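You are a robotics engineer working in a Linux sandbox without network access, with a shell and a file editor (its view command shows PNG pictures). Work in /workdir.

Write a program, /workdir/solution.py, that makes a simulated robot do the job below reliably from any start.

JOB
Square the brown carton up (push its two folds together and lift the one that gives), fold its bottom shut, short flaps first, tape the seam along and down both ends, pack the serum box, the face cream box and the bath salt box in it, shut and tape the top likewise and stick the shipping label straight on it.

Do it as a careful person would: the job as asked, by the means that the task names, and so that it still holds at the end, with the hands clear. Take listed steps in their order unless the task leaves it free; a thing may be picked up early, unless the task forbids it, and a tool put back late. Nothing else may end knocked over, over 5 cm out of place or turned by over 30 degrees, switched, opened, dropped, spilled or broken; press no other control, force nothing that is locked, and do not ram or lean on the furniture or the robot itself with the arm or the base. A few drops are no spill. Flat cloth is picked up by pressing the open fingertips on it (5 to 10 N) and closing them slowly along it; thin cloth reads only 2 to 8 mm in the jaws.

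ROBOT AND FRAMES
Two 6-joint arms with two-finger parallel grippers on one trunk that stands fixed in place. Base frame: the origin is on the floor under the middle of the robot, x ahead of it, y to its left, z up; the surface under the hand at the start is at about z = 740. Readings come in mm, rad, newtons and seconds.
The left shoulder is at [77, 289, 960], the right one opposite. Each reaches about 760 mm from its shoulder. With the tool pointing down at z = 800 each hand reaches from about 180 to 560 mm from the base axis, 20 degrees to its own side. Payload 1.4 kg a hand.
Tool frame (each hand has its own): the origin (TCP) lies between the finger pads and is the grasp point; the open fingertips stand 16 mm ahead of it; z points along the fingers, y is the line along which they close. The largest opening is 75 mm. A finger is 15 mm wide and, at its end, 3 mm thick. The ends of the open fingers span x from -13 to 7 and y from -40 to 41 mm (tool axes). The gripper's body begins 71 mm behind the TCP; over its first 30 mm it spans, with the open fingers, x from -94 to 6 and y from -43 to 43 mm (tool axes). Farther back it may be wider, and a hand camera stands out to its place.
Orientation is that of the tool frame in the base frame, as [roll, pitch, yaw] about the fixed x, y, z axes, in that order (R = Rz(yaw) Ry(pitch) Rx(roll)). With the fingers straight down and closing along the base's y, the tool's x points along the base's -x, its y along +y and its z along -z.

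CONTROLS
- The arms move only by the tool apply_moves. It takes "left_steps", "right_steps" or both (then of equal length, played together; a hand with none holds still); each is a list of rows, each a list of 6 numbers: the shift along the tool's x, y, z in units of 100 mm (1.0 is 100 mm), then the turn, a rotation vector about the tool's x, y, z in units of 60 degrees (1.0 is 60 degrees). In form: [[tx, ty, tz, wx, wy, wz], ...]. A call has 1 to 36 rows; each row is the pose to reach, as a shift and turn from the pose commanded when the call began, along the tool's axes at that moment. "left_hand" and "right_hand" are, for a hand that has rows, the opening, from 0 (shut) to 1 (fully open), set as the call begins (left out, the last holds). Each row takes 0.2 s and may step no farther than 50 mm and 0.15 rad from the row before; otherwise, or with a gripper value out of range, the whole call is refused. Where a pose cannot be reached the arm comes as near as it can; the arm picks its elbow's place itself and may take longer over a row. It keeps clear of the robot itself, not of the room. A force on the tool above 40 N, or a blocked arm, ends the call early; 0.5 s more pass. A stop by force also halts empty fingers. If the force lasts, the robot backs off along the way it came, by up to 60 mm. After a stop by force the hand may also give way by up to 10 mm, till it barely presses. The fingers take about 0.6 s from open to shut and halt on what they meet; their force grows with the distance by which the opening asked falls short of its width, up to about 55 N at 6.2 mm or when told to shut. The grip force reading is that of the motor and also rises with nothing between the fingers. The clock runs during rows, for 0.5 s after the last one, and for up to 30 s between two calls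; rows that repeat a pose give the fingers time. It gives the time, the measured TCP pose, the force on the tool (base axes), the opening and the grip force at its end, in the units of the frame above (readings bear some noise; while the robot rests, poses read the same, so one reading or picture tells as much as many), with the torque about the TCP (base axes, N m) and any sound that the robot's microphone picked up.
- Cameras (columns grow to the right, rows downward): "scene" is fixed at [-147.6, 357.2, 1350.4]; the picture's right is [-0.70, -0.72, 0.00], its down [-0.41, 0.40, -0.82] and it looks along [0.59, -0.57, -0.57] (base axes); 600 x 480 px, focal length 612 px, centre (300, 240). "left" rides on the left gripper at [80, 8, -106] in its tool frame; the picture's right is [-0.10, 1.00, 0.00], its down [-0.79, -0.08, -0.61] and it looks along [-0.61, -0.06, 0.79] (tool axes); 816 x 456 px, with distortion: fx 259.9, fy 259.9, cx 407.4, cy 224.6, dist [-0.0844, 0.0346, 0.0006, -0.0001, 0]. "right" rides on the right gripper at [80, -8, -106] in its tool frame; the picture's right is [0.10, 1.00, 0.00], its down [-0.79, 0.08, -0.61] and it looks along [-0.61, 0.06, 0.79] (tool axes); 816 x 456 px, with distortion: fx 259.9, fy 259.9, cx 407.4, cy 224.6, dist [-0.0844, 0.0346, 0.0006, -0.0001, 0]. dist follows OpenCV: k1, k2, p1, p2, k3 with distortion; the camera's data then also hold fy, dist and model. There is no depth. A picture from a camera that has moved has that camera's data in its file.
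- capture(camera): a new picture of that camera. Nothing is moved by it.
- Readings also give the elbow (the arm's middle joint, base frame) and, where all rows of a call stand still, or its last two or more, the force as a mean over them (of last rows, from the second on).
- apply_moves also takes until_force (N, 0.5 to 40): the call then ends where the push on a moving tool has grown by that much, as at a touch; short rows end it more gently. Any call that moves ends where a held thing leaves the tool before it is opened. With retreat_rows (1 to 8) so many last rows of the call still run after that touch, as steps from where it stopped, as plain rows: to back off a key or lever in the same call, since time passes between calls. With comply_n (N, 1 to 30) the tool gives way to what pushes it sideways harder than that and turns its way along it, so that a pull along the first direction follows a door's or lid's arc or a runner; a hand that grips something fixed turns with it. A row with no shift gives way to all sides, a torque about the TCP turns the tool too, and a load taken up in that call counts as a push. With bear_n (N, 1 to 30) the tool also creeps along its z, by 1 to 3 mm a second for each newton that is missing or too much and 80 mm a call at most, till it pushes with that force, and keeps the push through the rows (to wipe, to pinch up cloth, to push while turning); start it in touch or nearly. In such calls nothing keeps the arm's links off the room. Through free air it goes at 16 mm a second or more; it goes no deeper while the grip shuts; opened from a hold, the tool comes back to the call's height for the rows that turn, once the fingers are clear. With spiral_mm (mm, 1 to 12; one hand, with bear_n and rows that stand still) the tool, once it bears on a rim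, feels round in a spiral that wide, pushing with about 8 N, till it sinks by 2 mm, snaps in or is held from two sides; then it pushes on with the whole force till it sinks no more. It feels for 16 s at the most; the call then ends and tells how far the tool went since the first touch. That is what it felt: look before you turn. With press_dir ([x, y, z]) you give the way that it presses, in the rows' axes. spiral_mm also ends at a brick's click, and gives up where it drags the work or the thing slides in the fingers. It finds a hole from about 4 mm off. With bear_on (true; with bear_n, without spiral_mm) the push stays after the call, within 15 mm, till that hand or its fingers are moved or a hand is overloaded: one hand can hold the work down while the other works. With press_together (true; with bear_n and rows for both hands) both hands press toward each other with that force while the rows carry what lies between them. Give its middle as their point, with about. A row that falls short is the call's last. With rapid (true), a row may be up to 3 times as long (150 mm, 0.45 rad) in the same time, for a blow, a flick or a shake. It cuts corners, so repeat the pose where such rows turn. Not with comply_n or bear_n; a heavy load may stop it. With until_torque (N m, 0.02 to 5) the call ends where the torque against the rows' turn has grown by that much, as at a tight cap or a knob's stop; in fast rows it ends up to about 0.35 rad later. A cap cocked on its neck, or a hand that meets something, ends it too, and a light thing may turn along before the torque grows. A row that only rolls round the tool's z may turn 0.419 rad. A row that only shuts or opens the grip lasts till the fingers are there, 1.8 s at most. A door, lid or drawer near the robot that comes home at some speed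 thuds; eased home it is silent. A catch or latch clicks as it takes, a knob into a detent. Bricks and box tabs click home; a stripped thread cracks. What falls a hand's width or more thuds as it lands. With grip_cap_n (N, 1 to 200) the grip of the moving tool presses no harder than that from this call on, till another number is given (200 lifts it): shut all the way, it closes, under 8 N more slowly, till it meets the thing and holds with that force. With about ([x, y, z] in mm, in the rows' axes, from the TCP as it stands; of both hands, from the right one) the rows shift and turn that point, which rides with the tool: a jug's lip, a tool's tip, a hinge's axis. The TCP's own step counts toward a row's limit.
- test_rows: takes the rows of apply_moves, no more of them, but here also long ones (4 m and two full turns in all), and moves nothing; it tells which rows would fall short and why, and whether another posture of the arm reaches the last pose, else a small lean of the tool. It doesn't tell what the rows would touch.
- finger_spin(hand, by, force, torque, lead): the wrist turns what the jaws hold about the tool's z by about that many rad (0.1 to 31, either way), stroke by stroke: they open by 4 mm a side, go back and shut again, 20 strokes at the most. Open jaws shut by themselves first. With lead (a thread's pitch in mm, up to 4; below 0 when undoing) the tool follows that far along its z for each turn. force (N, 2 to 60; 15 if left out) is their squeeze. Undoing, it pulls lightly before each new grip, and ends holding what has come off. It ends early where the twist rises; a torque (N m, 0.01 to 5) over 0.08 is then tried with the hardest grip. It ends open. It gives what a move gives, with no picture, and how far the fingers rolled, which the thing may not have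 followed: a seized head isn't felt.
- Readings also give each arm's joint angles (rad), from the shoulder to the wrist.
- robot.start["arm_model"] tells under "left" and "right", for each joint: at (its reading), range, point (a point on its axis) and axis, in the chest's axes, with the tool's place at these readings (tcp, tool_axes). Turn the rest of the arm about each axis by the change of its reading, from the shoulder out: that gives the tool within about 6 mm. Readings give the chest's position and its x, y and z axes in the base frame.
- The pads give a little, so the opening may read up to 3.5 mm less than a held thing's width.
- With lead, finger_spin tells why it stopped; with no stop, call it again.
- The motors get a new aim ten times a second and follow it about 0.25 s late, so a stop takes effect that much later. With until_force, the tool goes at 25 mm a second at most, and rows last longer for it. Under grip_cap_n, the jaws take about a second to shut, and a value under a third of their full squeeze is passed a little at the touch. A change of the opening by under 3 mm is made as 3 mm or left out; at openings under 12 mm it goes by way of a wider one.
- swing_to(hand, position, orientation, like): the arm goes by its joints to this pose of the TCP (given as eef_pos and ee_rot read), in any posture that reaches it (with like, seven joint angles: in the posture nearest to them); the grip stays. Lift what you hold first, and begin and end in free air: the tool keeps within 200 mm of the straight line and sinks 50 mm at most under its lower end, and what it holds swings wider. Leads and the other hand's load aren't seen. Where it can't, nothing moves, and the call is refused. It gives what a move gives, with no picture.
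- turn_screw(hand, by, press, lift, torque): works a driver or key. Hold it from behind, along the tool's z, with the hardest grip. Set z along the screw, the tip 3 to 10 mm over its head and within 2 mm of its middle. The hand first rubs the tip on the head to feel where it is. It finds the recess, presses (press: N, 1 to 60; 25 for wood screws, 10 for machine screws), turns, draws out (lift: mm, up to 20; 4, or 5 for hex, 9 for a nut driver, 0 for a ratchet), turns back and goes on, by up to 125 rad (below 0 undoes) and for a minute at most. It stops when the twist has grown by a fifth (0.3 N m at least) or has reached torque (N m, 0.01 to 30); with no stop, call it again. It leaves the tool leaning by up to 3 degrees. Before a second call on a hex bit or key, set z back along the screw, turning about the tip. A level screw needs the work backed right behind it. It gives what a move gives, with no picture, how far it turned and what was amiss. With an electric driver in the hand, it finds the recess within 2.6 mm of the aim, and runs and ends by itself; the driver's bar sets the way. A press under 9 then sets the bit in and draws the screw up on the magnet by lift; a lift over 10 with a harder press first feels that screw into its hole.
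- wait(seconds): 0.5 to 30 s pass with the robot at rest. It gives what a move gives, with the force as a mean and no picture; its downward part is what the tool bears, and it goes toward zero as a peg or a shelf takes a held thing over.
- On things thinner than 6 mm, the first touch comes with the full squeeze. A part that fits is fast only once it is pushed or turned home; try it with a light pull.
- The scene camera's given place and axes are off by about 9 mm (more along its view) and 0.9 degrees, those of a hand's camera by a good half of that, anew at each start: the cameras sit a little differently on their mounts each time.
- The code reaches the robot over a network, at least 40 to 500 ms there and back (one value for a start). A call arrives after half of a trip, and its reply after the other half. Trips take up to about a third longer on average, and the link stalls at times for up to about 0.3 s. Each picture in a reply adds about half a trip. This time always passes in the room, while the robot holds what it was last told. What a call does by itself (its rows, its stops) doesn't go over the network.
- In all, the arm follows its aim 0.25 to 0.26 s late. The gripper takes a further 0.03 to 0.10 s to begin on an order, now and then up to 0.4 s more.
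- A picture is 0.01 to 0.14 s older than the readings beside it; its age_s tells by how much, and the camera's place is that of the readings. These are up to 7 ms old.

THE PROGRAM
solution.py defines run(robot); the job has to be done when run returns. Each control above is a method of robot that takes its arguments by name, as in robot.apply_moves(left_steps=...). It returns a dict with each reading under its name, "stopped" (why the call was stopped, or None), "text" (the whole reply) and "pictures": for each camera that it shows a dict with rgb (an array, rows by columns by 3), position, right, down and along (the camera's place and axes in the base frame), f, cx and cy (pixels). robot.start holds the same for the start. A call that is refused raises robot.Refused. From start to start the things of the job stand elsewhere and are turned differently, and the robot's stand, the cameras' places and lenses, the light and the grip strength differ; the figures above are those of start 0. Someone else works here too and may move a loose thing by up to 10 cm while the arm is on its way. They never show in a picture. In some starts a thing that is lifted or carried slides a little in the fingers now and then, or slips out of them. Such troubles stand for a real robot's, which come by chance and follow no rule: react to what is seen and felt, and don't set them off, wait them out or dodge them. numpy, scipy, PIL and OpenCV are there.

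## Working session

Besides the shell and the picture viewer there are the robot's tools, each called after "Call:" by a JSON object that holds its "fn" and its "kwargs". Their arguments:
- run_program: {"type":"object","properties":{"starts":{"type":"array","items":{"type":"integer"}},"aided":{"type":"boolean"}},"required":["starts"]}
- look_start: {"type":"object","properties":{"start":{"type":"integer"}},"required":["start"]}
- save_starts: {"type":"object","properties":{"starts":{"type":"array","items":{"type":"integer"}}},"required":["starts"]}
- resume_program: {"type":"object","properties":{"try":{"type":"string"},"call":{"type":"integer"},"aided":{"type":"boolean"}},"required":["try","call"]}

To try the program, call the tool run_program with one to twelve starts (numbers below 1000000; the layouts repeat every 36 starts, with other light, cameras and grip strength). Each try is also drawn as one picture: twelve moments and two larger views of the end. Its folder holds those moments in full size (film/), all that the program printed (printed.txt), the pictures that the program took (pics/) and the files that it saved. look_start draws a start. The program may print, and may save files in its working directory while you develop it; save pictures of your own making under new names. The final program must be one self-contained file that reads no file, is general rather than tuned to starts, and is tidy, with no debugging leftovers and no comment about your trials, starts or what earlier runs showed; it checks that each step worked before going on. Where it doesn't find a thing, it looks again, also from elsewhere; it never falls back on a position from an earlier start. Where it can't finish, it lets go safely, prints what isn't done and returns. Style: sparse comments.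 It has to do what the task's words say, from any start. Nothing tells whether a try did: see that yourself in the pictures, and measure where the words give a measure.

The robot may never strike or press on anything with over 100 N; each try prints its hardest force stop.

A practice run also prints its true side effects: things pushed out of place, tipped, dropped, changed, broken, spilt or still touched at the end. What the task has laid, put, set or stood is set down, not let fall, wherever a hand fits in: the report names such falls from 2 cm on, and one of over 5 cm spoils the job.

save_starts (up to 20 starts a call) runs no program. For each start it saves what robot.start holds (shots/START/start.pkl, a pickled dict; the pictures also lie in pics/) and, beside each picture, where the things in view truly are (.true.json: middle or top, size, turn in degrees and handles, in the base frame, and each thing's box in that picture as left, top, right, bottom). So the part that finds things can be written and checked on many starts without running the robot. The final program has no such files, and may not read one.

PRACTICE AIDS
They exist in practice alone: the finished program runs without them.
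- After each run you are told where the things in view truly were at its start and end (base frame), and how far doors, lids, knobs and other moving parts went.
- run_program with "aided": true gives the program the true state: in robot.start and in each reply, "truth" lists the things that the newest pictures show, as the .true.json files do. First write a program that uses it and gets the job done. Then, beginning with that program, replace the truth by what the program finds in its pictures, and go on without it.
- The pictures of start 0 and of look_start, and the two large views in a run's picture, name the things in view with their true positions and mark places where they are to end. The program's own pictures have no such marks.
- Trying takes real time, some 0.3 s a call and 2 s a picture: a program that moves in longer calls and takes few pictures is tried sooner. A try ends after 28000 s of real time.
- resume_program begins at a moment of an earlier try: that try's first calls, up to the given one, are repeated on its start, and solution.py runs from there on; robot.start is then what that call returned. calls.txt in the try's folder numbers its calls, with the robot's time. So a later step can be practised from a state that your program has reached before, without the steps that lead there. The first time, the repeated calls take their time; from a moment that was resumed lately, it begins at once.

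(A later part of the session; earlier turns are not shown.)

```bash
cd /workdir; cat lib/g_pack.py lib/h_square.py
```

```text
from f_turn import *


# ---------------------------------------------------------------- the boxes

# Each box's turn and its way down as (height over the floor, across the carton, lean). The short flaps need both ends free.
PACKED = {"bath salt box": (180, [(198, 8, 20), (143, 16, 24), (93, 28, 26), (22, 37, 26), (0, 38, 26)]),
          "face cream box": (180, [(198, -5, 12), (143, -10, 6), (93, -16, 2), (30, -19, 0), (0, -12, 0)]),
          "serum box": (-90, [(198, -5, 0), (143, -5, 0), (93, -5, 0), (63, -5, 0), (41, -5, 0)])}
FLOOR = TABLE + 7


def box_grasps(size, tilts, leans=(0,), offsets=(0,)):
    """Tool poses round the box's middle, closing across its width."""
    turns = (0, 90, 180, 270) if size[0] == size[1] else (0, 180)
    grid = grid_of(turns, tilts, leans, offsets)
    turn, tilt, lean, offset = grid.T
    T = pose(np.outer(offset, X) + (size[2] / 2 - 3) * Z, rot(X, lean) @ rot(Y, tilt) @ frame(-Z, X))
    return pose(R=rot(Z, turn)) @ T, grid


def box_balls(size):
    r = min(size[1], size[2]) / 2
    return np.array([[x, y, 0, r * 1.15] for x in np.linspace(-1, 1, 3) * (size[0] / 2 - r) for y in (r - size[1] / 2, size[1] / 2 - r)])


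def box_at(name, p):
    return placed(p, TABLE + SIZES[name][2] / 2)


def gape(name, spare=22):
    return min(SIZES[name][1] + spare, 75)


class Packer(Turner):
    def pick_ways(self, hand, name, places, G, boxes):
        T = (box_at(name, places)[..., None, :, :] @ G).reshape(-1, 4, 4)
        w = Ways(self.arms[hand], np.stack([T @ pose([0, 0, -55]), T], 1), gape(name), len(T))
        return w.clear("room", boxes, 10)

    def packing(self, name, c):
        """Grasps of a box and, for each, the right hand's best way down into the carton."""
        size, (turn, way) = SIZES[name], PACKED[name]
        G, grid = box_grasps(size, (-10, -5, 0, 5, 10), offsets=(8, 16) if turn < 0 else (-8, 0, 8))
        keys = []
        for height, across, lean in way:
            R = rot(c.u, lean) @ rot(Z, c.yaw + turn)
            keys.append(pose(np.r_[c.point(0, across)[:2], FLOOR + height + np.abs(R[2]) @ size / 2], R))
        w = Ways(self.right, np.array(keys)[None] @ (pose(R=rot(Z, -grid[:, 0])) @ G)[:, None], gape(name, 9))
        w.bonus = -0.01 * np.abs(grid[w.index][:, [1, 3]]).sum(1)
        w.clear("carton", c.parts(), 7)
        return G[w.index], w

    def pack_plan(self, name):
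        G, into = self.packing(name, self.carton)
        w = self.pick_ways("right", name, self.places[name], G, self.around(name))
        w.margins["into"] = 1.3 + 2 * (into.score()[w.index] - into.score().max())
        w.prune()
        trace('pack', name, w, (into, w.index[0]))  #D
        return w.margin(), G[w.index[0]], into.T[w.index[0]]

    def restow(self, name, zones, urge):
        """Moves a box to a spot outside the zones; urge is how much it counts that the right hand can pack it from there."""
        size, now, boxes = SIZES[name], self.places[name], self.around(name)
        P = grid_of(np.arange(self.edge + 50, 560, 25), np.arange(-90, self.leftmost + 130, 25), range(0, 90 if size[0] == size[1] else 180, 30))
        balls = moved_balls(box_at(name, P), box_balls(size))
        gap = np.minimum(clearance(balls, boxes[1:]), clearance(balls, zones) + 18)
        P, gap = P[gap > min(18, gap.max() - 1)], gap[gap > min(18, gap.max() - 1)]
        upright = self.carton or Carton(self.stand, ON_BOTTOM, F=-10, B=-10)
        G, into = self.packing(name, upright)
        G = G[into.score() > into.score().max() - 0.02][:4]
        later = self.pick_ways("right", name, P, G, self.room(name, "flat carton") + upright.bulk()).by_group(len(P), len(G))
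        worth = urge * (later > 0.7) * np.minimum(later, 1.2) + np.minimum(gap, 40) / 100 - np.linalg.norm((P - now)[:, :2], axis=1) / 1000
        order = np.argsort(-worth)[:60]
        P, worth = np.r_[P[order], P[order] + 180 * Z], np.tile(worth[order], 2)
        G, grid = box_grasps(size, (0, 15, 30, 45), (-12, 0, 12), (0,) if size[0] < 80 else (-15, 0, 15))
        level = pose(G[:, :3, 3], rot(Z, grid[:, 0]) @ rot(X, -grid[:, 2]) @ rot(Z, -grid[:, 0]) @ G[:, :3, :3])
        plans = []
        for hand in HANDS:
            up = self.pick_ways(hand, name, now, G, boxes)
            up.bonus = -np.abs(grid[up.index]) @ [0, 0.004, 0.03, 0.005]
            up.prune(8)
            down = self.pick_ways(hand, name, P, level[up.index], boxes)
            i, j = np.divmod(down.index, len(up.index))
            down.margins["pick"], down.bonus = up.margin(j), up.bonus[j] + worth[i]
            i, j = divmod(down.prune().index[0], len(up.index))
            plans.append((down.score()[0] - 9 * (down.margin() < 0), down, G[up.index[j]], P[i]))
        _, down, grasp, spot = max(plans, key=lambda plan: plan[0])
        hand, (above, T) = down.arm.hand, down.best()
        trace('restow', name, hand, spot)  #D
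        self.pick(hand, name, grasp)
        self.travel(self.around(), **{hand: shifted(T, 45 * Z)})
        self.let_go(hand, name, [above, shifted(T, 14 * Z), T], 22)
        self.places[name] = spot

    def pick(self, hand, name, grasp):
        arm, size, at = self.arms[hand], SIZES[name], lambda: box_at(name, self.places[name]) @ grasp
        self.approach(name, lambda: self.reach(hand, at() @ pose([0, 0, -55]), gape(name)), [hand], 16)
        T, D = at(), inv(grasp)
        self.go(mm=20, **{hand: [T @ pose([0, 0, -40]), T]})
        self.go(grips={hand: 0}, hold=6, options=dict(grip_cap_n=12))
        self.show('grip')  #D
        if abs(arm.opening - size[1] + 1) > 6:
            raise Failed(f"the {name} is not in the hand")
        arm.hold(moved_balls(D, box_balls(size)), 1.0, D[:3, 3])
        arm.width, self.carried = size[1], (arm, name, T, self.places.pop(name))
        self.go(mm=25, **{hand: shifted(T, 50 * Z)})

    def let_go(self, hand, name, path, spare):
        arm = self.arms[hand]
        self.go(mm=16, **{hand: list(path[1:-1])})
        self.go(mm=8, hold=1, **{hand: (path[-1], -2 * Z)})
        self.show('down')  #D
        if arm.at[2, 3] > path[-1][2, 3] + 16:
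            self.go(mm=22, **{hand: list(path[-2::-1])})
            raise Failed(f"the {name} does not go down")
        arm.release()
        self.carried = None
        self.go(grips={hand: gape(name, spare)}, hold=3, options=dict(grip_cap_n=200), **{hand: path[-1]})
        self.go(mm=22, **{hand: list(path[-2::-1])})

    def box_check(self, name):
        """After a mishap with a box: puts it back, or finds it if it has left the hand."""
        if self.carried:
            (arm, _, T, place), self.carried = self.carried, None
            if arm.opening > SIZES[name][1] - 8:
                self.go(**{arm.hand: shifted(arm.at, np.clip(self.carton.rim + 135 - arm.at[2, 3], 0, 200) * Z if self.over_carton(arm) else 0)})
                self.travel(self.around(), **{arm.hand: shifted(T, 45 * Z)})
                self.let_go(arm.hand, name, [T @ pose([0, 0, -55]), shifted(T, 14 * Z), T], 22)
                self.places[name] = place
                return
            arm.release()
            if self.over_carton(arm):
                return
            self.places[name] = np.r_[arm.at[:2, 3], place[2]]
        if name in self.places:
            self.locate(name)

    def over_carton(self, arm):
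        c = self.carton
        return c and (np.abs((arm.at[:3, 3] - c.point(0, 0)) @ np.c_[c.u, c.v]) < [105, 70]).all()

    def clear_away(self, zones):
        blocks = lambda name: clearance(moved_balls(box_at(name, self.places[name]), box_balls(SIZES[name])), zones) < -4
        for name in sorted(SIZES, key=lambda name: -self.places[name][1]):
            self.persist(lambda: self.restow(name, zones, 0.8), lambda: (self.carried or blocks(name)) and self.box_check(name),
                         lambda: not blocks(name))

    def pack(self, name):
        def act():
            if self.pack_plan(name)[0] < 0.55:
                self.restow(name, [], 3.0)
            _, grasp, path = self.pack_plan(name)
            self.pick("right", name, grasp)
            self.travel(self.around(), right=path[0])
            self.let_go("right", name, path, 9)

        def review():
            self.box_check(name)
            self.track()

        self.persist(act, review, lambda: name not in self.places, 5)
from g_pack import *


# ---------------------------------------------------------------- squaring the carton up

FLAT_MIDDLE = pose([75, 0, 0])
FLAT_BALLS = ground_balls(-110, 260, -126, 126)
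RISING_ANGLES = np.array([0.0, 30, 60, 99])
# The fold's angle and the push on it, along and down. Past upright, only the push down keeps the carton from sliding.
CREASING = np.array([[80, 3.2, 1.5], [90, 2.8, 4], [99, 1.9, 7.5], [108, 1, 7], [117, 0.3, 6.5], [126, 0, 6], [136, 0, 6.5]])
OVER = np.array([14.0, 0, 56])


def backing_poses():
    """The left fingertips on the table at the near fold, in the flat carton's frame."""
    tilt, pitch, twist = grid_of((32, 40), (0, 12), (-15, 0, 15)).T
    R = rot(Z, twist) @ rot(X, pitch) @ rot(Y, -tilt) @ frame(-Z, -Y)
    return touching(np.array([[-134.0, 0, 35], [-112, 0, 0]]), Z, R[:, None]), -0.01 * (tilt + pitch + np.abs(twist))


FOLD_TURNS = grid_of((0, 12, 24, 34), (-12, 0, 12))
AT_FOLD = (rot(Z, FOLD_TURNS[:, 1]) @ rot(X, FOLD_TURNS[:, 0]))[:, None] @ frame(-Z, -Y)


def lifting_poses(angles):
    """The shut right fingertips at the far fold as it rises."""
    a = np.radians(angles)
    tips = np.c_[112 + 150 * np.cos(a) + np.interp(angles, [0, 15], [0, 3]), 0 * a, np.maximum(150 * np.sin(a) - 2.5, 2)]
    return touching(tips, Z, np.broadcast_to(AT_FOLD, (len(AT_FOLD), len(a), 3, 3)))


def straddling_poses(angles):
    """The open right hand astride that fold, one finger behind it and one on top."""
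    a, R = np.radians(angles), rot(Y, 18) @ AT_FOLD
    behind = np.c_[114 + 150 * np.cos(a) - 23 / np.tan(np.maximum(a, 1.25)), 0 * a, 150 * np.sin(a) - 19]
    outer = np.sign(R[..., :1, 1]) * R[..., 1]
    return touching(behind - 37.5 * outer, Z, np.broadcast_to(R, (len(R), len(a), 3, 3)))


def between(a, b, steps):
    """Places of the flat carton on its way from a to each of b, turning about its middle."""
    a, b = (np.r_["-1", p[..., :2] + 75 * heading(p[..., 2])[..., :2], p[..., 2:]] for p in (a, b))
    P = a + np.linspace(0, 1, steps)[:, None] * (b - a)[..., None, :]
    return P - 75 * heading(P[..., 2])


class Squarer(Packer):
    def square_ways(self, places, *but):
        ways = []
        rising = np.concatenate([lifting_poses(RISING_ANGLES), shifted(straddling_poses(np.array([26.0, 80, 136])), np.outer([1, 0, 0], OVER))], 1)
        for arm, (local, bonus) in ((self.left, backing_poses()), (self.right, (rising, -0.01 * np.abs(FOLD_TURNS).sum(1)))):
            T = (placed(places)[..., None, None, :, :] @ local).reshape(-1, local.shape[1], 4, 4)
            w = Ways(arm, T, 0.0, len(T))
            w.bonus, w.size = bonus[w.index % len(local)], len(local)
            ways.append(w.clear("room", self.things("flat carton", *but), 20, slice(2)))
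        return ways

    def flat_margins(self, P, *but):
        """How well the carton can be squared up at each of these places."""
        support = np.minimum(P[:, 0] - 85, np.minimum(P[:, 0] - 135 * heading(P[:, 2])[:, 0], P[:, 0] + 200 * heading(P[:, 2])[:, 0]) - 10)
        room = clearance(moved_balls(placed(P), ground_balls(-175, 100, -126, 126, 55)), self.things("flat carton", *but))
        return np.min([w.by_group(len(P), w.size) for w in self.square_ways(P, *but)] + [1 + (support - self.edge) / 30, room / 15], 0)

    def tip_margin(self, p, *but):
        return self.tip_ways(p, ON_FLAPS, "flat carton", *but).margin() + 0.2

    def flat_place(self):
        """The best place for squaring the carton up and tipping it, and its margin."""
        now, best = self.places["flat carton"], np.array([480.0, -240, -82])
        for steps in (grid_of(range(-50, 51, 25), range(-125, 151, 25), range(-16, 17, 8)), grid_of(*[range(-16, 17, 8)] * 2, range(-6, 7, 3))):
            P = np.r_[[now], best + steps]
            path = moved_balls(placed(between(now, P, 5)), FLAT_BALLS)
            gaps = clearance(path, self.things(*MOVABLE))
            margin = np.minimum(self.flat_margins(P, *SIZES), 1 + np.min(gaps - np.minimum(gaps[:, :1], 20), 1) / 18)
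            in_the_way = sum(clearance(path, [outline(name, self.places[name])]).min(1) < 10 for name in SIZES)
            in_the_way += sum(np.linalg.norm(P[:, :2] - 170 * heading(P[:, 2])[:, :2] - self.places[name][:2], axis=1) < 105 for name in SIZES)
            cost = 0.03 * in_the_way + np.linalg.norm((P - now) * [1, 1, 2], axis=1) / 2000 + np.abs(P[:, 2] + 75) / 400
            cost[0] -= 0.15
            short = np.argsort(cost - np.minimum(margin, 1.05))[:40]
            margin[short] = np.minimum(margin[short], [self.tip_margin(p, *SIZES) for p in P[short]])
            i = short[np.argmin((cost - np.minimum(margin, 1.05))[short])]
            best = P[i]
        trace('flat', now, best, margin[i])  #D
        return best, margin[i]

    def drag_ways(self, hand, path, spots):
        points = [(placed(path) @ np.r_[u, v, 11, 1])[:, :3] for u, v in spots]
        w = Ways(self.arms[hand], np.concatenate([fingertip_paths(p, np.tile(Z, (len(p), 1)), facing=0.6) for p in points]))
        w.bonus -= 0.8 * w.T[:, 0, 2, 2]
        return w.clear("room", self.things("flat carton"), 20).slope([outline("flat carton", p) for p in path], range(len(path)), 0.1)

    def drag(self, goal):
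        """Slides the flat carton under the fingertips: with both hands, which turns it too, or else with the right."""
        now = self.places["flat carton"]
        path = between(now, goal, 4)
        ways = [self.drag_ways("left", path, [(-75, -25), (-75, 25), (-30, 0)]), self.drag_ways("right", path, [(225, 0), (170, 0)])]
        if min(w.margin() for w in ways) > 0.35:
            paths = dict(zip(HANDS, best_pair(*ways, (0, -1))))
        else:
            path = between(now, path[-1] + 75 * (heading(goal[2]) - heading(now[2])) + (now - goal) * Z, 4)
            paths = dict(right=self.drag_ways("right", path, [(75, 0)]).best())
        above = {"left": resting_pose("left"), **{h: shifted(T[0], 45 * Z) for h, T in paths.items()}}
        self.approach("flat carton", lambda: self.travel(self.around(), dict.fromkeys(paths, 0), **above), list(paths), 25)
        self.go(mm=12, rows=3, **{h: [T[0], (T[0], -6 * Z)] for h, T in paths.items()})
        pull = {h: 2 * unit(T[-1][:3, 3] - T[0][:3, 3] + 1e-3) for h, T in paths.items()}
        self.go(mm=14, hold=2, **{h: [(K, pull[h] - 6 * Z) for K in T[1:-1]] + [(T[-1], -6 * Z)] for h, T in paths.items()})
        self.show('dragged')  #D
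        self.places["flat carton"] = path[-1]
        self.go(rows=2, **{h: [T[-1], shifted(T[-1], 45 * Z)] for h, T in paths.items()})

    def arrange(self):
        """Makes room: the gun and the boxes go aside, and the flat carton to where both hands reach its folds."""
        self.leftmost = max(self.places[name][1] for name in SIZES)
        self.gun_home = self.places["gun"]
        self.move_gun(self.parking())
        self.choose_stand()
        (goal, margin), now = self.flat_place(), self.places["flat carton"]
        zone = lambda p, middle, half: (placed(p) @ pose([*middle, 0]), np.array([*half, 60.0]))
        zones = [zone(goal, (-160, 0), (88, 95)), zone(goal, (50, 0), (225, 140)), zone(self.stand, (0, 0), (150, 115)),
                 zone(self.lying_place(*MOVABLE), (0, -32), (150, 130))]
        self.clear_away(zones + [zone(p, (75, 0), (193, 134)) for p in between(now, goal, 5)[1:]])

        def well_placed():
            p = self.places["flat carton"]
            return np.linalg.norm((p - goal) * [1, 1, 2]) < 9 or min(self.flat_margins(p[None])[0], self.tip_margin(p)) > min(0.7, 0.6 * margin)

        self.persist(lambda: self.drag(goal), lambda: self.locate("flat carton"), well_placed, 5)

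    def crack(self, back, lifted, u):
        """Pushes the folds together in short shoves, ever harder, until the far one gives and rises along its arc."""
        fold = pose(self.right.at[:3, 3], lifted(0)[:3, :3])
        slip = (fold[:3, 3] - lifted(0)[:3, 3]) @ u * u
        backing = lambda force: (back, force * u - (4 + force / 8) * Z)
        shove = lambda force, lift: (shifted(fold, lift * Z), (0.5 + force * lift / 370) * Z - force * u)
        self.go(rows=2, left=[backing(8), backing(13)], right=[shove(8, 8), shove(13, 18)])
        for peak in (26, 30, 33):
            steps = [(0.75 * peak, 22), (peak, 27), (peak, 33), (12, 38)]
            self.go(mm=20, left=[backing(force) for force, _ in steps] + [backing(5), backing(4)],
                    right=[shove(*step) for step in steps] + [(shifted(lifted(a), slip), self.raising(a, u, 4.5)) for a in (24, 40)])
            self.show(f'shove {peak}')  #D
            behind = (self.right.at[:3, 3] - self.right.goal[:3, 3]) @ u
            if behind < -16:
                raise Failed("the fingers slip off the fold")
            if behind < 10:
                return slip
            self.go(rows=3, left=backing(13), right=shove(13, 18))
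        self.go(rows=2, left=[backing(5)], right=[shove(5, 0), fold])
        raise Failed("the folds do not give")

    @staticmethod
    def raising(angle, u, force):
        return -force * unit(u * (220 + 150 * np.cos(np.radians(angle))) + 150 * np.sin(np.radians(angle)) * Z)

    def square(self):
        """Pushes the two folds together, lifts the far one and takes it past upright, since the creases spring back."""
        flat = self.carton is None
        place, first = (self.places["flat carton"], 0.0) if flat else (self.carton.state[:3], 90 - self.carton.shear)
        F, u = placed(place), heading(place[2])
        left, right = self.square_ways(place[None])
        above, back = left.best()
        right.best()
        lifted, astride = (lambda angle, poses=poses: F @ poses(np.array([angle], float))[right.index[0], 0] for poses in (lifting_poses, straddling_poses))
        over = lambda: shifted(astride(max(first - 10, 12)), spun(F, OVER))
        near = dict(left=above, right=shifted(lifted(0), 24 * u + 35 * Z) if flat else over())
        go = lambda: self.travel(self.around(), dict(left=0, right=0 if flat else 75), **near)
        self.approach("flat carton", go, HANDS, 7) if flat else self.approach_carton(go, HANDS)
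        self.go(mm=12, left=[shifted(back, -22 * u), (shifted(back, -22 * u), -4 * Z)], right=shifted(near["right"], -35 * flat * Z))
        if flat:
            self.go(rows=4, hold=1, left=(back, 4 * u - 5 * Z), right=(lifted(0), -5 * u))
            self.show('touch')  #D
            back = pose(self.left.at[:3, 3], back[:3, :3])
            F, first = shifted(F, self.crack(back, lifted, u)), 36.0
            self.carton = Lying(np.r_[F[:2, 3], place[2]], ON_FLAPS)
            del self.places["flat carton"]
            self.go(left=(back, 2 * u - 4 * Z), right=[(lifted(a), self.raising(a, u, 3)) for a in (55, 70, 85, 99)] +
                    [shifted(lifted(a), 6 * u) for a in (85, 70, 55, 42)] + [shifted(lifted(first), 25 * u), over()])
        self.go(rows=2, grips=dict(right=75), left=(back, 2 * u - 4 * Z), right=[over(), shifted(over(), -OVER[2] * Z)])
        self.show('astride')  #D
        keys = [(astride(angle), -along * u - down * Z) for angle, along, down in CREASING]
        self.go(mm=20, right=[(astride(a), self.raising(a, u, 2.5)) for a in np.arange(max(first - 8, 14), 75, 12)] + [k for k in keys[:3]])
        self.show('99')  #D
        self.go(left=[shifted(back, 10 * Z - 10 * u), shifted(back, 70 * Z - 55 * u), shifted(back, 150 * Z - 130 * u)])
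        self.go(mm=14, hold=1, right=keys[3:])
        self.show('136')  #D
        self.call("wait", seconds=self.creasing)
        self.creasing += 8
        self.go(mm=20, right=[(T, 0.6 * force) for T, force in keys[-2:2:-1]] + [astride(97), shifted(astride(92), 20 * u + 55 * Z)])

    def track_squared(self):
        c = self.carton
        if c is None:
            return self.locate("flat carton")
        views = self.sight(c.middle(), 340)
        fits = []
        for shear in (0, 15, 35, 55):
            c.state = np.r_[c.state[:3], shear, 0, 0, 0, 0]
            fits.append(follow(views, c, 60, 12, self.things()))
            fits[-1] = self.tracked(views, 60, 12, *fits[-1])  #D
            if fits[-1][1] > 0.45:
                break
        c.state, share, _ = max(fits, key=lambda f: f[1])
        if share < 0.33:
            self.places["flat carton"], self.carton = c.state[:3], None
            if not self.spot("flat carton", views, 130, 30):
                self.carton = Lying(self.places.pop("flat carton"), ON_FLAPS)
                self.track()

    def square_up(self):
        self.arrange()
        self.creasing = 9.0
        self.persist(self.square, self.track_squared, lambda: self.carton and self.carton.shear < 4)
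        self.stand_up()
```

```bash
cd /workdir; cat lib/i_label.py lib/j_job.py lib/dev.py; cat w/ed.py w/lg.sh w/dryall.sh; ls w runs | head -200
```

```text
from h_square import *


# ---------------------------------------------------------------- the label

# The fingers' way as (ahead, up): off the feeder from the label's free end, and down onto the flap from the carton's middle.
PEEL = np.array([(0, 1), (-10, 21), (-40, 51), (-100, 71)], float)
LAY = np.array([(-42, 97), (-42, 60), (-52, 37), (-57, 22), (-85, 18), (-120, 42)], float)
LABEL_BESIDE = 37.0
LABEL_GRASPS = grid_of((22, 16), (-45, -30, -15, 0, 15, 30, 45), (1, -1))


class Labeller(Squarer):
    def label_poses(self, start, way, keys):
        pitch, twist, flip = LABEL_GRASPS.T
        side = np.cross(Z, way)
        R = frame(rot(side, pitch) @ way, flip[:, None] * side) @ rot(Y, twist)
        return pose(start + keys[:, :1] * way + keys[:, 1:] * Z, R[:, None])

    def peel_poses(self):
        p = self.places["label"]
        T = self.label_poses(put(placed(p), [-59, 0, 76]), heading(p[2]), PEEL)
        return np.concatenate([T[:, :1] @ pose([0, 0, -50]), T], 1)

    def lay_label(self):
        """Peels the label off its feeder and lays it along the far flap, its hanging end first."""
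        c = self.carton
        lay = self.label_poses(c.point(0, LABEL_BESIDE), c.u, LAY)
        w = Ways(self.left, np.concatenate([self.peel_poses(), lay], 1), 26)
        w.bonus = np.abs(LABEL_GRASPS[w.index]) @ [0.03, -0.008, 0]
        w.clear("room", TOP + c.bulk(), 12, slice(5)).clear("things", self.things("label"), 12, slice(5)).best()
        lay, peel = lay[w.index[0]], lambda: self.peel_poses()[w.index[0]]
        self.approach("label", lambda: self.reach("left", peel()[0], 26), ["left"], 16)
        self.go(mm=12, hold=1, left=[peel()[0], peel()[1]])
        self.go(grips=dict(left=0), hold=3, options=dict(grip_cap_n=200))
        self.show('label pinched')  #D
        self.go(mm=8, left=list(peel()[2:]))
        self.left.hold(np.array([[x, 0, z, 30.0] for x in (-20, 20) for z in (50, 100)]))
        try:
            self.go(left=shifted(self.left.goal, 50 * Z))
            self.travel(self.around(), left=lay[0])
            self.go(mm=8, hold=1, left=list(lay[1:4]))
            self.show('label down')  #D
        finally:
            self.left.release()
        self.go(grips=dict(left=14), hold=2)
        self.go(mm=8, left=list(lay[4:]))

    def find_label(self):
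        """The label's place on the carton, if it lies there."""
        c, shape = self.carton, label_shape(ON_BOTTOM - TABLE + 2, 0.0)
        views = self.sight(c.point(0, 20), 280, slant=2.0)
        plain = [v.filtered("plain") for v in views]
        p, score = search(plain, shape, np.r_[c.point(0, LABEL_BESIDE)[:2], c.yaw], 70, 45, 1)[0]
        p, share, _ = fit(plain, shape.model, p, shape.spread)
        trace('label on carton', (p[:2] - c.centre) @ np.c_[c.u, c.v][:2], p[2] - c.yaw, share, score)  #D
        self.label_place = p if share > 0.3 and score > 0.5 else None

    def press_label(self):
        points = put(placed(self.label_place, ON_BOTTOM + 2), [[x, 0, 0] for x in (42, 0, -42)])
        ways = [Ways(arm, fingertip_paths(points, np.tile(Z, (3, 1)), facing=0.7)) for arm in self.arms.values()]
        for w in ways:
            w.bonus = -w.T[:, 0, 2, 2]
            w.slope([self.carton.bulk()[0]] * 3, range(3)).clear("room", self.room(), 25)
        w = max(ways, key=lambda w: w.score()[0])
        hand, keys = w.arm.hand, w.best()
        self.reach(hand, shifted(keys[0], 30 * Z), 0)
        for T in keys:
            self.go(mm=12, rows=2, **{hand: [shifted(T, 18 * Z), T, (T, -7 * Z), (T, -7 * Z), T, shifted(T, 18 * Z)]})

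    def label(self):
        def review():
            self.find_label()
            if self.label_place is None:
                self.locate("label")

        self.label_place = None
        self.persist(self.lay_label, review, lambda: self.label_place is not None, 3)
        self.persist(self.press_label, self.find_label)
from i_label import *


# ---------------------------------------------------------------- the job

class Job(Labeller):
    carried = None

    def pack_all(self):
        self.open_wide()
        for name in PACKED:
            self.pack(name)

    def steps(self):
        return [("finding the things", self.survey),
                ("squaring the carton up", self.square_up),
                ("folding its bottom shut", self.fold_flaps),
                ("taping its bottom", self.tape),
                ("turning it upright", self.turn_over),
                ("packing the boxes", self.pack_all),
                ("folding its top shut", self.fold_flaps),
                ("taping its top", self.tape),
                ("sticking the label on", self.label)]

    def tidy_up(self):
        """Sets down what the hands hold, puts the gun back and takes the hands away."""
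        chores = [("setting the box down", lambda: self.carried and self.box_check(self.carried[1])),
                  ("laying the tape gun down", lambda: len(self.right.held) and (self.back_off(), self.drop_check())),
                  ("putting the tape gun back", lambda: hasattr(self, "gun_home") and self.return_gun()),
                  ("clearing the hands", lambda: self.travel(self.around(), **{h: resting_pose(h) for h in HANDS}))]
        return [name for name, chore in chores if not self.works(name, chore)]

    def works(self, name, step):
        try:
            trace('=====', name)  #D
            step()
            return True
        except (Failed, self.robot.Refused) as why:
            print(f"{name} failed: {why}")
            return False

    def run(self):
        steps = self.steps()
        while steps and self.works(*steps[0]):
            steps.pop(0)
        if steps:
            self.works("letting go", self.withdraw)
        undone = [name for name, _ in steps] + self.tidy_up()
        print("not done: " + ", ".join(undone) if undone else "done")


def run(robot):
    Job(robot).run()
"""Development-only helpers: logging, truth comparison, dry runs."""
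import sys, pickle, time, os, zlib
sys.path.insert(0,'/workdir/w')
from j_job import *
np.set_printoptions(precision=1,suppress=True,linewidth=200)
TRUE={"flat carton":("brown carton",0),"gun":("red tape gun",0),"label":("shipping label",90),**{n:(n,0) for n in SIZES}}
R1=lambda x: np.round(np.asarray(x,float),1).tolist()
R0=lambda x: np.round(np.asarray(x,float)).astype(int).tolist()
class Dev(Job):
    fallback=True; n=0; t=0; G=np.eye(4); truth={}; nview=0
    def __init__(s,robot):
        super().__init__(robot); s.all_truth={t['name']:t for t in robot.start.get('truth',[])}; s.t0=time.time()
    def logged(s,step=None):
        out,sys.stdout=sys.stdout,open('log.txt','w',buffering=1)
        try: (step or s.run)()
        except BaseException:
            import traceback; print(traceback.format_exc())
        finally: sys.stdout=out
        L=[l for l in open('log.txt').read().split('\n') if any(k in l for k in ('failed','RETRY','MOVED','AGAIN','done','Error'))]
        print(f'calls {s.n} t {s.t} truth used',open('log.txt').read().count('TRUTH USED'),*[l.strip()[:70] for l in L[-5:]],sep=' | ')
    def resume(s,state):
        s.__dict__.update(pickle.load(open('/workdir/runs/'+state+'.pkl','rb'))); return s
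    def call(s,name,**args):
        r=super().call(name,**args); s.n+=1; s.t=r.get('t',s.t)
        if r.get('truth'): s.truth={**s.truth,**{t['name']:t for t in r['truth']}}; s.all_truth.update(s.truth)
        extra=[l for l in r['text'].split('\n') if l and not l.startswith(('left_','right_','chest','t:','stops so far','stopped')) and 'allow a turn' not in l and name!='capture']
        if r['stopped'] or extra: print('   #',s.n,r['stopped'] or '',*[e[:160] for e in extra],flush=True)
        return r
    def works(s,name,step):
        print(f'[{s.n}] t={s.t} real={time.time()-s.t0:.0f} cpu={time.process_time():.0f}',end=''); s.save(); return super().works(name,step)
    def save(s):
        if not isinstance(s,Dry): pickle.dump({k:v for k,v in s.__dict__.items() if k not in('robot',)},open(f'state{s.n}.pkl','wb'))
    def look(s,*hands):
        s.truth={}; return super().look(*hands)
    def log(s,kind,views,**more):
        V=[]
        for v in views:
            d=copy.copy(v.__dict__); d['png']=cv2.imencode('.png',d.pop('rgb'))[1]; d.pop('log'); d.pop('free'); V.append(d)
        pickle.dump(dict(kind=kind,views=V,truth=s.truth,G=s.G,things=s.things(),places=s.places,carton=s.carton,**more),open(f'log{s.n}_{kind}.pkl','wb')); s.save()
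    def true_place(s,name,truth=None):
        n,d=TRUE[name]; t=(truth or s.truth).get(n)
        if t: return np.r_[put(s.G,t['centre'])[:2],t['yaw']+d+bearing(s.G[:,0])]
    def surveyed(s,found,views):
        N=[n for n in found if s.true_place(n,s.all_truth) is not None and n!='gun' and is_sure(n,*found[n][1:])]
        if len(N)>1:
            A=np.array([s.true_place(n,s.all_truth)[:2] for n in N]); B=np.array([found[n][0][:2] for n in N]); a,b=A-A.mean(0),B-B.mean(0)
            th=np.degrees(np.arctan2((a[:,0]*b[:,1]-a[:,1]*b[:,0]).sum(),(a*b).sum()))
            s.G=pose(np.r_[B.mean(0),0],rot(Z,th))@pose(np.r_[-A.mean(0),0]); print('    gauge',R0(B.mean(0)-A.mean(0)),R1(th),'edge',s.edge)
        for n,f in found.items():
            t=s.true_place(n,s.all_truth); print('   ',n,R0(f[0]),None if t is None else R1(np.r_[(f[0]-t)[:2],wrap(f[0][2]-t[2],SHAPES[n].period)]),np.round(f[1:],2).tolist())
        s.truth=s.all_truth; s.log('survey',views,edge=s.edge,clutter=s.clutter)
    def spotted(s,name,views,span,turn,p,marks):
        t=s.true_place(name); s.log('spot',views,name=name,span=span,turn=turn,p=p,marks=marks,true=t); e=None
        if t is not None: e=np.r_[(p-t)[:2],wrap(p[2]-t[2],SHAPES[name].period)]
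        print(f'[{s.n}] spot',name,span,R0(p),'err',None if e is None else R1(e),np.round(marks,2).tolist(),flush=True)
        if s.fallback and e is not None and (np.abs(e*[1,1,2]).max()>11 or not is_sure(name,*marks)) and np.abs(t-s.places[name])[:2].max()<span:
            print('    TRUTH USED'); return p-e,(1,99,1)
        return p,marks
    def true_carton(s):
        c=s.carton; T=s.truth; end='bottom' if c.rim>900 else 'top'
        fl={k:T.get(f'brown carton {k} {end} flap') for k in('left','right','front','back')}; fl={k:t for k,t in fl.items() if t}
        lg=[k for k in('front','back') if k in fl]; sh=[k for k in('left','right') if k in fl]
        if not lg or not sh or len(lg)+len(sh)<3: return None
        piv={k:put(s.G,t['pivot']) for k,t in fl.items()}; ax={k:spun(s.G,t['axis']) for k,t in fl.items()}
        mid=np.mean([piv[k] for k in (lg if len(lg)==2 else sh)],0)
        u=unit(piv['left']-piv['right']) if len(sh)==2 else unit(ax[lg[0]]); u=u*np.sign(u@c.u); yaw=bearing(u); v=heading(yaw+90)
        lying=abs(ax[sh[0]][2])>.3; up=Z if lying else v
        w=unit(piv['front']-piv['back']) if len(lg)==2 else unit(ax[sh[0]]); w=w*np.sign(w@up); shear=np.degrees(np.arcsin(w@u))
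        ang=dict(c.angle)
        for k in sh: ang['R' if (piv[k]-mid)@u>0 else 'L']=fl[k]['now']
        for k in lg: ang['B' if (piv[k]-mid)@up>0 else 'F']=fl[k]['now']
        if lying!=isinstance(c,Lying): print('    TRUE lying',lying); return None
        if lying: mid=mid+(50.5 if len(lg)==2 else 46.5)*v-76.7*w
        elif abs(mid[2]-c.rim)>12: print('    TRUE rim',mid[2]); return None
        return np.r_[mid[:2],yaw,shear,[ang[k] for k in 'LRFB']]
    def tracked(s,views,span,turn,p,share,count):
        t=s.true_carton(); s.log('track',views,span=span,turn=turn,p=p,marks=(share,count),true=t)
        print(f'[{s.n}] t={s.t} track',type(s.carton).__name__,R0(p),'err',None if t is None else R0(p-t),round(share,2),count,flush=True)
        if s.fallback and t is not None and (np.abs((p-t)*[1,1,2,2,1,1,1,1]).max()>10 or share<.34):
            print('    TRUTH USED'); return t,1,99
        return p,share,count
    def confirmed(s,views,p,share,count):
        t=s.true_carton(); s.log('confirm',views,p=p,marks=(share,count),true=t)
        print(f'[{s.n}] confirm',R0((p-s.carton.state)[:3]),round(share,2),count,'true',None if t is None else R0((t-s.carton.state)[:3]),flush=True)
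        if s.fallback and t is not None: return t,1,99
        return p,share,count
    def show(s,tag=''):
        o=f'[{s.n}] t={s.t} {tag}'
        for h,a in s.arms.items():
            o+=f' | {h[0]} p={R0(a.at[:3,3])} e={R0(a.at[:3,3]-a.goal[:3,3])}/{np.degrees(apart(a.at,a.goal)[1]):.0f} W={R0(a.exerted())} o={a.opening}'
        print(o.replace(', ',','),flush=True)
    def roller(s,tag):
        c=s.carton; d=put(s.right.at,s.right.lever)-c.point(0,0); G=s.right.at@inv(s.grasp)
        print(f'[{s.n}] {tag} roller',round(d@c.u),round(d@c.v),round(d[2]),'beta',round(np.degrees(np.arctan2(-G[2,0],G[:3,0]@c.u))),flush=True)
class Stub:
    class Refused(Exception): pass
    def __init__(s): s.start=pickle.load(open('/workdir/shots/19/start.pkl','rb'))
class Dry(Dev):
    """no robot: the arms arrive where they're told and the things stay as believed"""
    quiet=True
    def call(s,name,**args):
        s.n+=1
        if name=='apply_moves':
            k=max(len(v) for kk,v in args.items() if kk.endswith('_steps')); s.t=round(s.t+k*.2+.9,1)
            for a in s.arms.values():
                a.q=a.aim; a.opening=a.width
            if s.right.width==0 and s.fake: s.right.opening=s.fake
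            if s.left.width==0 and s.fake: s.left.opening=s.fake
        return {'stopped':None,'text':'heard: rip, snap','pictures':{}}
    fake=0
    def pick(s,hand,name,grasp): s.fake=SIZES[name][1]; super().pick(hand,name,grasp); s.fake=0
    def take_gun(s,*g): s.fake=22; super().take_gun(*g); s.fake=0
    def look(s,*hands): s.t+=.5*len(hands); s.nview+=len(hands); return []
    def spot(s,*a,**k): return True
    def track(s): s.sight(s.carton.middle(),340)
    def track_squared(s): s.track()
    def approach_carton(s,go,hands): go(); s.look(*hands)
    def find_label(s): s.sight(s.carton.point(0,20),280,slant=2.0); s.label_place=np.r_[s.carton.point(0,37)[:2],s.carton.yaw]
    def show(s,tag=''): pass
    def roller(s,tag): pass
    def survey(s):
        D=pickle.load(open(f'/workdir/w/layout{s.layout}.pkl','rb')); s.places=dict(D['T']); s.edge=D['edge']; s.clutter=D['cl']
        s.places['label'][2]=wrap(s.places['label'][2],180)
        s.travel(UNSEEN,**{h:fk(h,SURVEY[-1]) for h in HANDS})
    def curve(s,*a,**k):
        Q,short=super().curve(*a,**k)
        if short>8: print('    CURVE short',round(float(short)),sys._getframe(2).f_code.co_name,sys._getframe(3).f_code.co_name,sys._getframe(4).f_code.co_name)
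        return Q,short
if __name__=='__main__':
    for k in sys.argv[1:]:
        print('######## layout',k); j=Dry(Stub()); j.layout=k; j.run(); print('views',j.nview,'calls',j.n,'t',j.t)
def sub(f,a,b):
    f='/workdir/lib/'+f; s=open(f).read(); assert s.count(a)==1,(f,a,s.count(a)); open(f,'w').write(s.replace(a,b))
def between(f,a,b,new):
    f='/workdir/lib/'+f; s=open(f).read(); i=s.index(a); j=s.index(b,i) if b else len(s); open(f,'w').write(s[:i]+new+s[j:])
d=$(ls -d /workdir/runs/* | tail -1); [ -n "$1" ] && d=/workdir/runs/$1
grep -v "othe[0-9-]" $d/log.txt | sed -E 's/, /,/g; s/ t=[0-9.]+//; s/; the commanded pose is now the measured one//; s/  +/ /g' | cut -c1-${2:-190}
cd /workdir; for k in ${@:-0 1 3 4 6 9 11 17 22 23 30 32}; do python lib/dev.py $k; done > w/dryA.txt 2>&1; grep -E "layout|RETRY|failed|CURVE|flat |views|Error" w/dryA.txt | cut -c1-120 | tr '\n' ' ' | sed 's/######## /\n/g; s/, /,/g; s/  */ /g; s/\.0//g'; echo
runs:
003_start3
004_start31
005_start31
006_start19
007_start19
008_start19
009_start19
010_start19
011_start19
012_start19
013_start19
014_start19
015_start19
016_start19
017_start19
018_start19
019_start19
020_start19
021_start19
022_start19
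023_start19
024_start19
025_start19
026_start19
027_start19
028_start19
029_start19
030_start19
031_start19
032_start19
033_start19
034_start19
035_start19
036_start19
037_start19
038_start19
039_start19
040_start19
041_start19
042_start19
043_start19
044_start19
045_start19
046_start19
047_start19
048_start19
049_start0
049_start1
049_start2
049_start3
050_start19
051_start19
052_start19
053_start19
054_start19
055_start19
056_start19
057_start19
058_start19
059_start19
060_start19
061_start19
062_start19
063_start19
064_start19
065_start19
066_start19
067_start19
068_start19
069_start19
070_start19
071_start19
072_start19
073_start19
074_start19
075_start0
075_start1
075_start11
075_start17
075_start22
075_start23
075_start3
075_start30
075_start32
075_start4
075_start6
075_start9
076_start0
076_start1
076_start17
076_start22
076_start23
076_start3
076_start30
076_start32
076_start4
076_start9
077_start4
078_start4
079_start4

w:
__pycache__
a.png
b.png
ba.pkl
ba.py
c.png
cal19.py
crop.py
design.py
dry.py
dryA.txt
dryB.txt
dryall.sh
ed.py
edgefit0.py
edges0.py
exp_cal.py
exp_label.py
exp_views.py
fg.py
fit.pkl
fit_left.pkl
fit_right.pkl
fiterr.py
fiterr2.py
fiterr3.py
flip1.py
flip2.py
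gunreach.py
gunreach2.py
handv.py
kin0.py
last.sh
lay.py
layout0.pkl
layout1.pkl
layout11.pkl
layout17.pkl
layout22.pkl
layout23.pkl
layout3.pkl
layout30.pkl
layout32.pkl
layout4.pkl
layout6.pkl
layout9.pkl
lg.sh
mask_left.png
mask_right.png
mem.txt
memlog.sh
mont.py
mount.py
offs.py
place1.py
place2.py
place3.py
place4.py
place5.py
place6.py
relay.py
sfm.pkl
sfm.py
showcl.py
sq.py
stiff.py
stiff2.py
stiff3.py
t4.py
t_gun.py
t_kin.py
t_lay.py
t_meet.py
t_tip.py
tab.py
tab2.py
tcal.py
tfind.py
truecams.pkl
tsurvey.py
vload.py
zoom.py
```

```bash
cd /workdir; bash w/lg.sh 079_start4 210 | tail -80; ls runs/079_start4 runs/079_start4/film; cat w/vload.py w/mont.py; cat solution.py
```

```text
 way left l:reac0.7,trun5.3,room0.7
 way right r:reac3.1,trun5.0,room0.5
[81] touch | l p=[405,-223,758] e=[-1,10,2]/3 W=[2,-8,-8] o=0.0 | r p=[442,-603,757] e=[-1,9,-2]/2 W=[0,3,-1] o=0.0
[83] shove 26 | l p=[405,-221,757] e=[0,2,-1]/0 W=[0,-4,-4] o=0.0 | r p=[437,-582,853] e=[-2,-11,2]/2 W=[0,6,-1] o=0.0
[85] shove 30 | l p=[405,-222,758] e=[0,1,0]/0 W=[0,-4,-5] o=0.0 | r p=[438,-577,849] e=[-1,-6,-2]/1 W=[-1,5,0] o=0.0
[87] astride | l p=[405,-220,758] e=[0,3,0]/1 W=[1,-3,-5] o=0.0 | r p=[444,-568,820] e=[-2,-3,5]/1 W=[1,0,-2] o=74.7
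[88] 99 | l p=[406,-220,758] e=[1,3,0]/1 W=[1,-3,-5] o=0.0 | r p=[425,-410,899] e=[-2,-4,2]/0 W=[1,2,-9] o=75.0
[90] 136 | l p=[390,-91,906] e=[0,3,-2]/0 W=[0,0,0] o=0.0 | r p=[410,-340,854] e=[-10,2,1]/3 W=[4,0,-11] o=74.9
[95] track Lying [427,-341,-84,-1,0,1,4,-3] err [-1,-1,0,1,0,1,4,-3] 0.63 144
 way right r:reac0.1,trun-0.1,room4.4
 RETRY the hand cannot get there
[100] track Lying [429,-342,-84,-2,-1,3,2,-2] err [2,-2,0,0,-1,3,2,-2] 0.64 135
 way right r:reac0.1,trun0.0,room4.4
[102] confirm [1,3,-1] 0.85 49 true [-2,2,0]
[104] gripped | l p=[297,381,977] e=[-3,1,-3]/0 W=[0,0,2] o=14.0 | r p=[328,-339,921] e=[5,-1,9]/4 W=[-6,-1,-3] o=3.1
[105] stands | l p=[297,381,977] e=[-3,1,-3]/0 W=[0,0,2] o=14.0 | r p=[459,-201,979] e=[6,3,6]/3 W=[-2,0,-4] o=3.0
[110] track Carton [404,-250,-57,0,-30,5,-8,-30] err [-57,11,3,-3,-30,7,-8,-30] 0.39 101
 TRUTH USED
 way right r:reac1.0,trun5.5,flap1.3,room8.0
[112] confirm [2,0,0] 0.98 26 true [0,0,0]
[115] shifted | l p=[299,381,978] e=[-1,1,-2]/0 W=[0,0,1] o=14.0 | r p=[340,-294,961] e=[-1,-1,-1]/0 W=[0,0,1] o=2.9
[120] track Carton [405,-259,-59,4,0,1,-1,-3] err [1,0,0,1,0,3,-1,-3] 0.74 64
[120] real=4858 cpu=6 ===== fold
 pair 47 l:reac1.5,trun8.0,slop1.6,cart1.7,room4.9 r:reac1.2,trun4.9,slop2.1,cart3.6,room8.0
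[123] confirm [2,-2,0] 0.67 37 true [-1,0,0]
[124] spread | l p=[490,-204,989] e=[-3,-8,14]/2 W=[5,2,-1] o=0.0 | r p=[313,-309,980] e=[6,1,1]/1 W=[-5,-3,1] o=0.0
[129] track Carton [406,-265,-58,3,-3,-1,-9,-13] err [4,-1,2,2,-3,0,-1,-3] 0.7 98
 pair 129 l:reac1.9,trun3.2,flap1.9,room4.8 r:reac1.6,trun8.0,flap1.9,room3.6
[132] confirm [-2,-1,-1] 0.75 109 true [-4,1,-2]
[133] in | l p=[317,-193,898] e=[-1,-6,10]/2 W=[0,0,-4] o=74.8 | r p=[431,-373,890] e=[-1,3,3]/1 W=[0,-1,-3] o=74.8
[134] pinched | l p=[315,-189,894] e=[-2,-2,7]/1 W=[0,-1,-4] o=17.5 | r p=[433,-377,885] e=[1,-1,-3]/1 W=[0,0,-1] o=17.6
[139] track Carton [408,-269,-57,5,94,93,-10,-15] err [4,-3,2,3,-1,-3,-2,-5] 0.64 116
 way left l:reac1.0,trun1.4,cart0.5,room3.7
[141] confirm [2,13,3] 0.88 13 true [-4,3,-2]
[143] flap held | l p=[434,-140,974] e=[0,-1,-1]/0 W=[-1,1,0] o=2.8 | r p=[298,-378,977] e=[-2,2,-3]/1 W=[0,0,2] o=74.7
 # 144 stopped in row 30 (left hand): the arm was blocked
 RETRY stopped in row 30 (left hand): the arm was blocked
[150] track Carton [372,-215,-39,4,91,91,-6,2] err [2,-12,-2,3,5,2,2,-33] 0.44 112
 TRUTH USED
 way left l:reac1.1,trun-0.4,cart-0.2,room4.8
 RETRY the hand cannot get there
[155] track Carton [372,-202,-38,1,84,88,-9,36] err [2,2,0,0,-2,-1,-2,2] 0.7 82
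 way left l:reac1.1,trun-0.4,cart-0.0,room4.7
 RETRY the hand cannot get there
[160] track Carton [373,-201,-38,1,84,88,-11,37] err [3,2,0,0,-2,0,-3,3] 0.75 78
 way left l:reac1.1,trun-0.4,cart0.1,room4.7
 RETRY the hand cannot get there
[165] track Carton [372,-201,-38,2,83,87,-10,37] err [3,3,0,0,-3,-2,-2,2] 0.69 79
fold failed: it did not work in several tries
runs/079_start4:
calls.txt
film
film.png
log.txt
log100_track.pkl
log102_confirm.pkl
log110_track.pkl
log112_confirm.pkl
log120_track.pkl
log123_confirm.pkl
log129_track.pkl
log132_confirm.pkl
log139_track.pkl
log141_confirm.pkl
log150_track.pkl
log155_track.pkl
log160_track.pkl
log165_track.pkl
log95_track.pkl
pics
printed.txt
solution.py
state100.pkl
state102.pkl
state110.pkl
state112.pkl
state120.pkl
state123.pkl
state129.pkl
state132.pkl
state139.pkl
state141.pkl
state150.pkl
state155.pkl
state160.pkl
state165.pkl
state95.pkl

runs/079_start4/film:
00_159s.png
01_169s.png
02_178s.png
03_201s.png
04_215s.png
05_228s.png
06_241s.png
07_254s.png
08_268s.png
09_302s.png
10_319s.png
11_329s.png
import sys; sys.path.insert(0,'/workdir/lib'); sys.path.insert(0,'/workdir/w')
from b2_cam import *
import pickle,time
from mont import mont
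np.set_printoptions(precision=2,suppress=True,linewidth=190)
STARTS=(0,1,3,4,6,9,11,17,22,23,30,32)
def load(s,run='075'):
    arms={h:Arm(h) for h in HANDS}; V=[]; truth={}
    for h in HANDS: arms[h].mount=nominal_mount(h)
    for v in pickle.load(open(f'/workdir/runs/{run}_start{s}/views.pkl','rb')):
        for h in HANDS: arms[h].q=v['q'][h]; arms[h].opening=v['o']
        V.append(View(v['pic'],arms[v['h']],arms[OTHER[v['h']]])); truth.update({t['name']:t for t in v['truth']})
    return arms,V,truth
def loadcal(s):
    arms,V,tr=load(s); c=Calibration.__new__(Calibration); c.views=V; c.x,c.i,c.j,c.a,c.b,c.miss=pickle.load(open(f'/tmp/cal{s}.pkl','rb'))
    for h in HANDS: arms[h].base,arms[h].offset,arms[h].mount=c.arm_model(h,c.x)
    for v,T in zip(V,c.poses(c.x)): v.place(T)
    return arms,V,tr,c
from b3_find import *
def draw(v,edges,own=(),im=None,col=(0,255,0),sc=1):
    im=cv2.resize(v.rgb[...,::-1],None,fx=sc,fy=sc,interpolation=cv2.INTER_CUBIC) if im is None else im
    P,D,_=pieces(edges); ok=v.shows(P,own)
    for a,b in zip(v.project(P[ok]-.7*D[ok]),v.project(P[ok]+.7*D[ok])): cv2.line(im,tuple((((a+.5)*sc-.5)*16).astype(int).tolist()),tuple((((b+.5)*sc-.5)*16).astype(int).tolist()),col,1,cv2.LINE_AA,4)
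    return im
def crop(v,edges,own=(),size=260):
    uv=v.project(edges.reshape(-1,3)); lo,hi=uv.min(0),uv.max(0); sc=float(np.clip(size/((hi-lo).max()+20),.4,4)); im=draw(v,edges,own,sc=sc)
    return cv2.getRectSubPix(im,(size,size),tuple((np.clip((lo+hi)/2,0,[816,456])*sc).tolist()))
def truthp(tr):
    T={n:np.r_[tr[n]['centre'][:2],tr[n]['yaw']] for n in SIZES}
    for a,b,d in(('flat carton','brown carton',0),('gun','red tape gun',0),('label','shipping label',90)):
        if b in tr: T[a]=np.r_[tr[b]['centre'][:2],tr[b]['yaw']+d]
    return T
def aligned(s):
    """calibrated views in the truth's frame"""
    arms,V,tr,c=loadcal(s); D=pickle.load(open(f'/tmp/found{s}.pkl','rb')); T=D['T']; N=[n for n in T if n!='gun']
    A=np.array([D['F'][n][0][:2] for n in N]); Bt=np.array([T[n][:2] for n in N]); a,b=A-A.mean(0),Bt-Bt.mean(0)
    th=np.degrees(np.arctan2((a[:,0]*b[:,1]-a[:,1]*b[:,0]).sum(),(a*b).sum()))
    G=pose(np.r_[Bt.mean(0),0],rot(Z,th))@pose(np.r_[-A.mean(0),0]); balance(V); cloud=c.apply(G@D['L'])
    return arms,V,T,cloud
import sys, numpy as np, cv2
def mont(files, cols, out, scale=1.0, labels=None):
    ims=[cv2.imread(f) if isinstance(f,str) else f for f in files]
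    ims=[cv2.resize(i,None,fx=scale,fy=scale,interpolation=cv2.INTER_AREA if scale<1 else cv2.INTER_CUBIC) for i in ims]
    h=max(i.shape[0] for i in ims); w=max(i.shape[1] for i in ims)
    rows=(len(ims)+cols-1)//cols
    M=np.zeros((rows*h,cols*w,3),np.uint8)
    for k,i in enumerate(ims):
        r,c=divmod(k,cols); M[r*h:r*h+i.shape[0],c*w:c*w+i.shape[1]]=i
        if labels: cv2.putText(M,str(labels[k]),(c*w+4,r*h+18),0,0.6,(0,255,0),2)
    cv2.imwrite(out,M)
if __name__=='__main__':
    out=sys.argv[1]; cols=int(sys.argv[2]); sc=float(sys.argv[3]); fs=sys.argv[4:]
    mont(fs,cols,out,sc,[f.split('/')[-1].split('.')[0] for f in fs])
import sys; sys.path.insert(0,'/workdir/lib')
from dev import *
def run(robot):
    j=Dev(robot).resume('076_start4/state78')
    j.approach=lambda name,go,*a: go()
    j.places['flat carton']=np.array([421.,-353,-83.3])
    def steps():
        j.creasing=9.0
        j.square(); del j.approach; j.track_squared()
        if j.carton.shear>4: return
        j.stand_up(); j.works('fold',j.fold_flaps); j.save()
    j.logged(steps)
```

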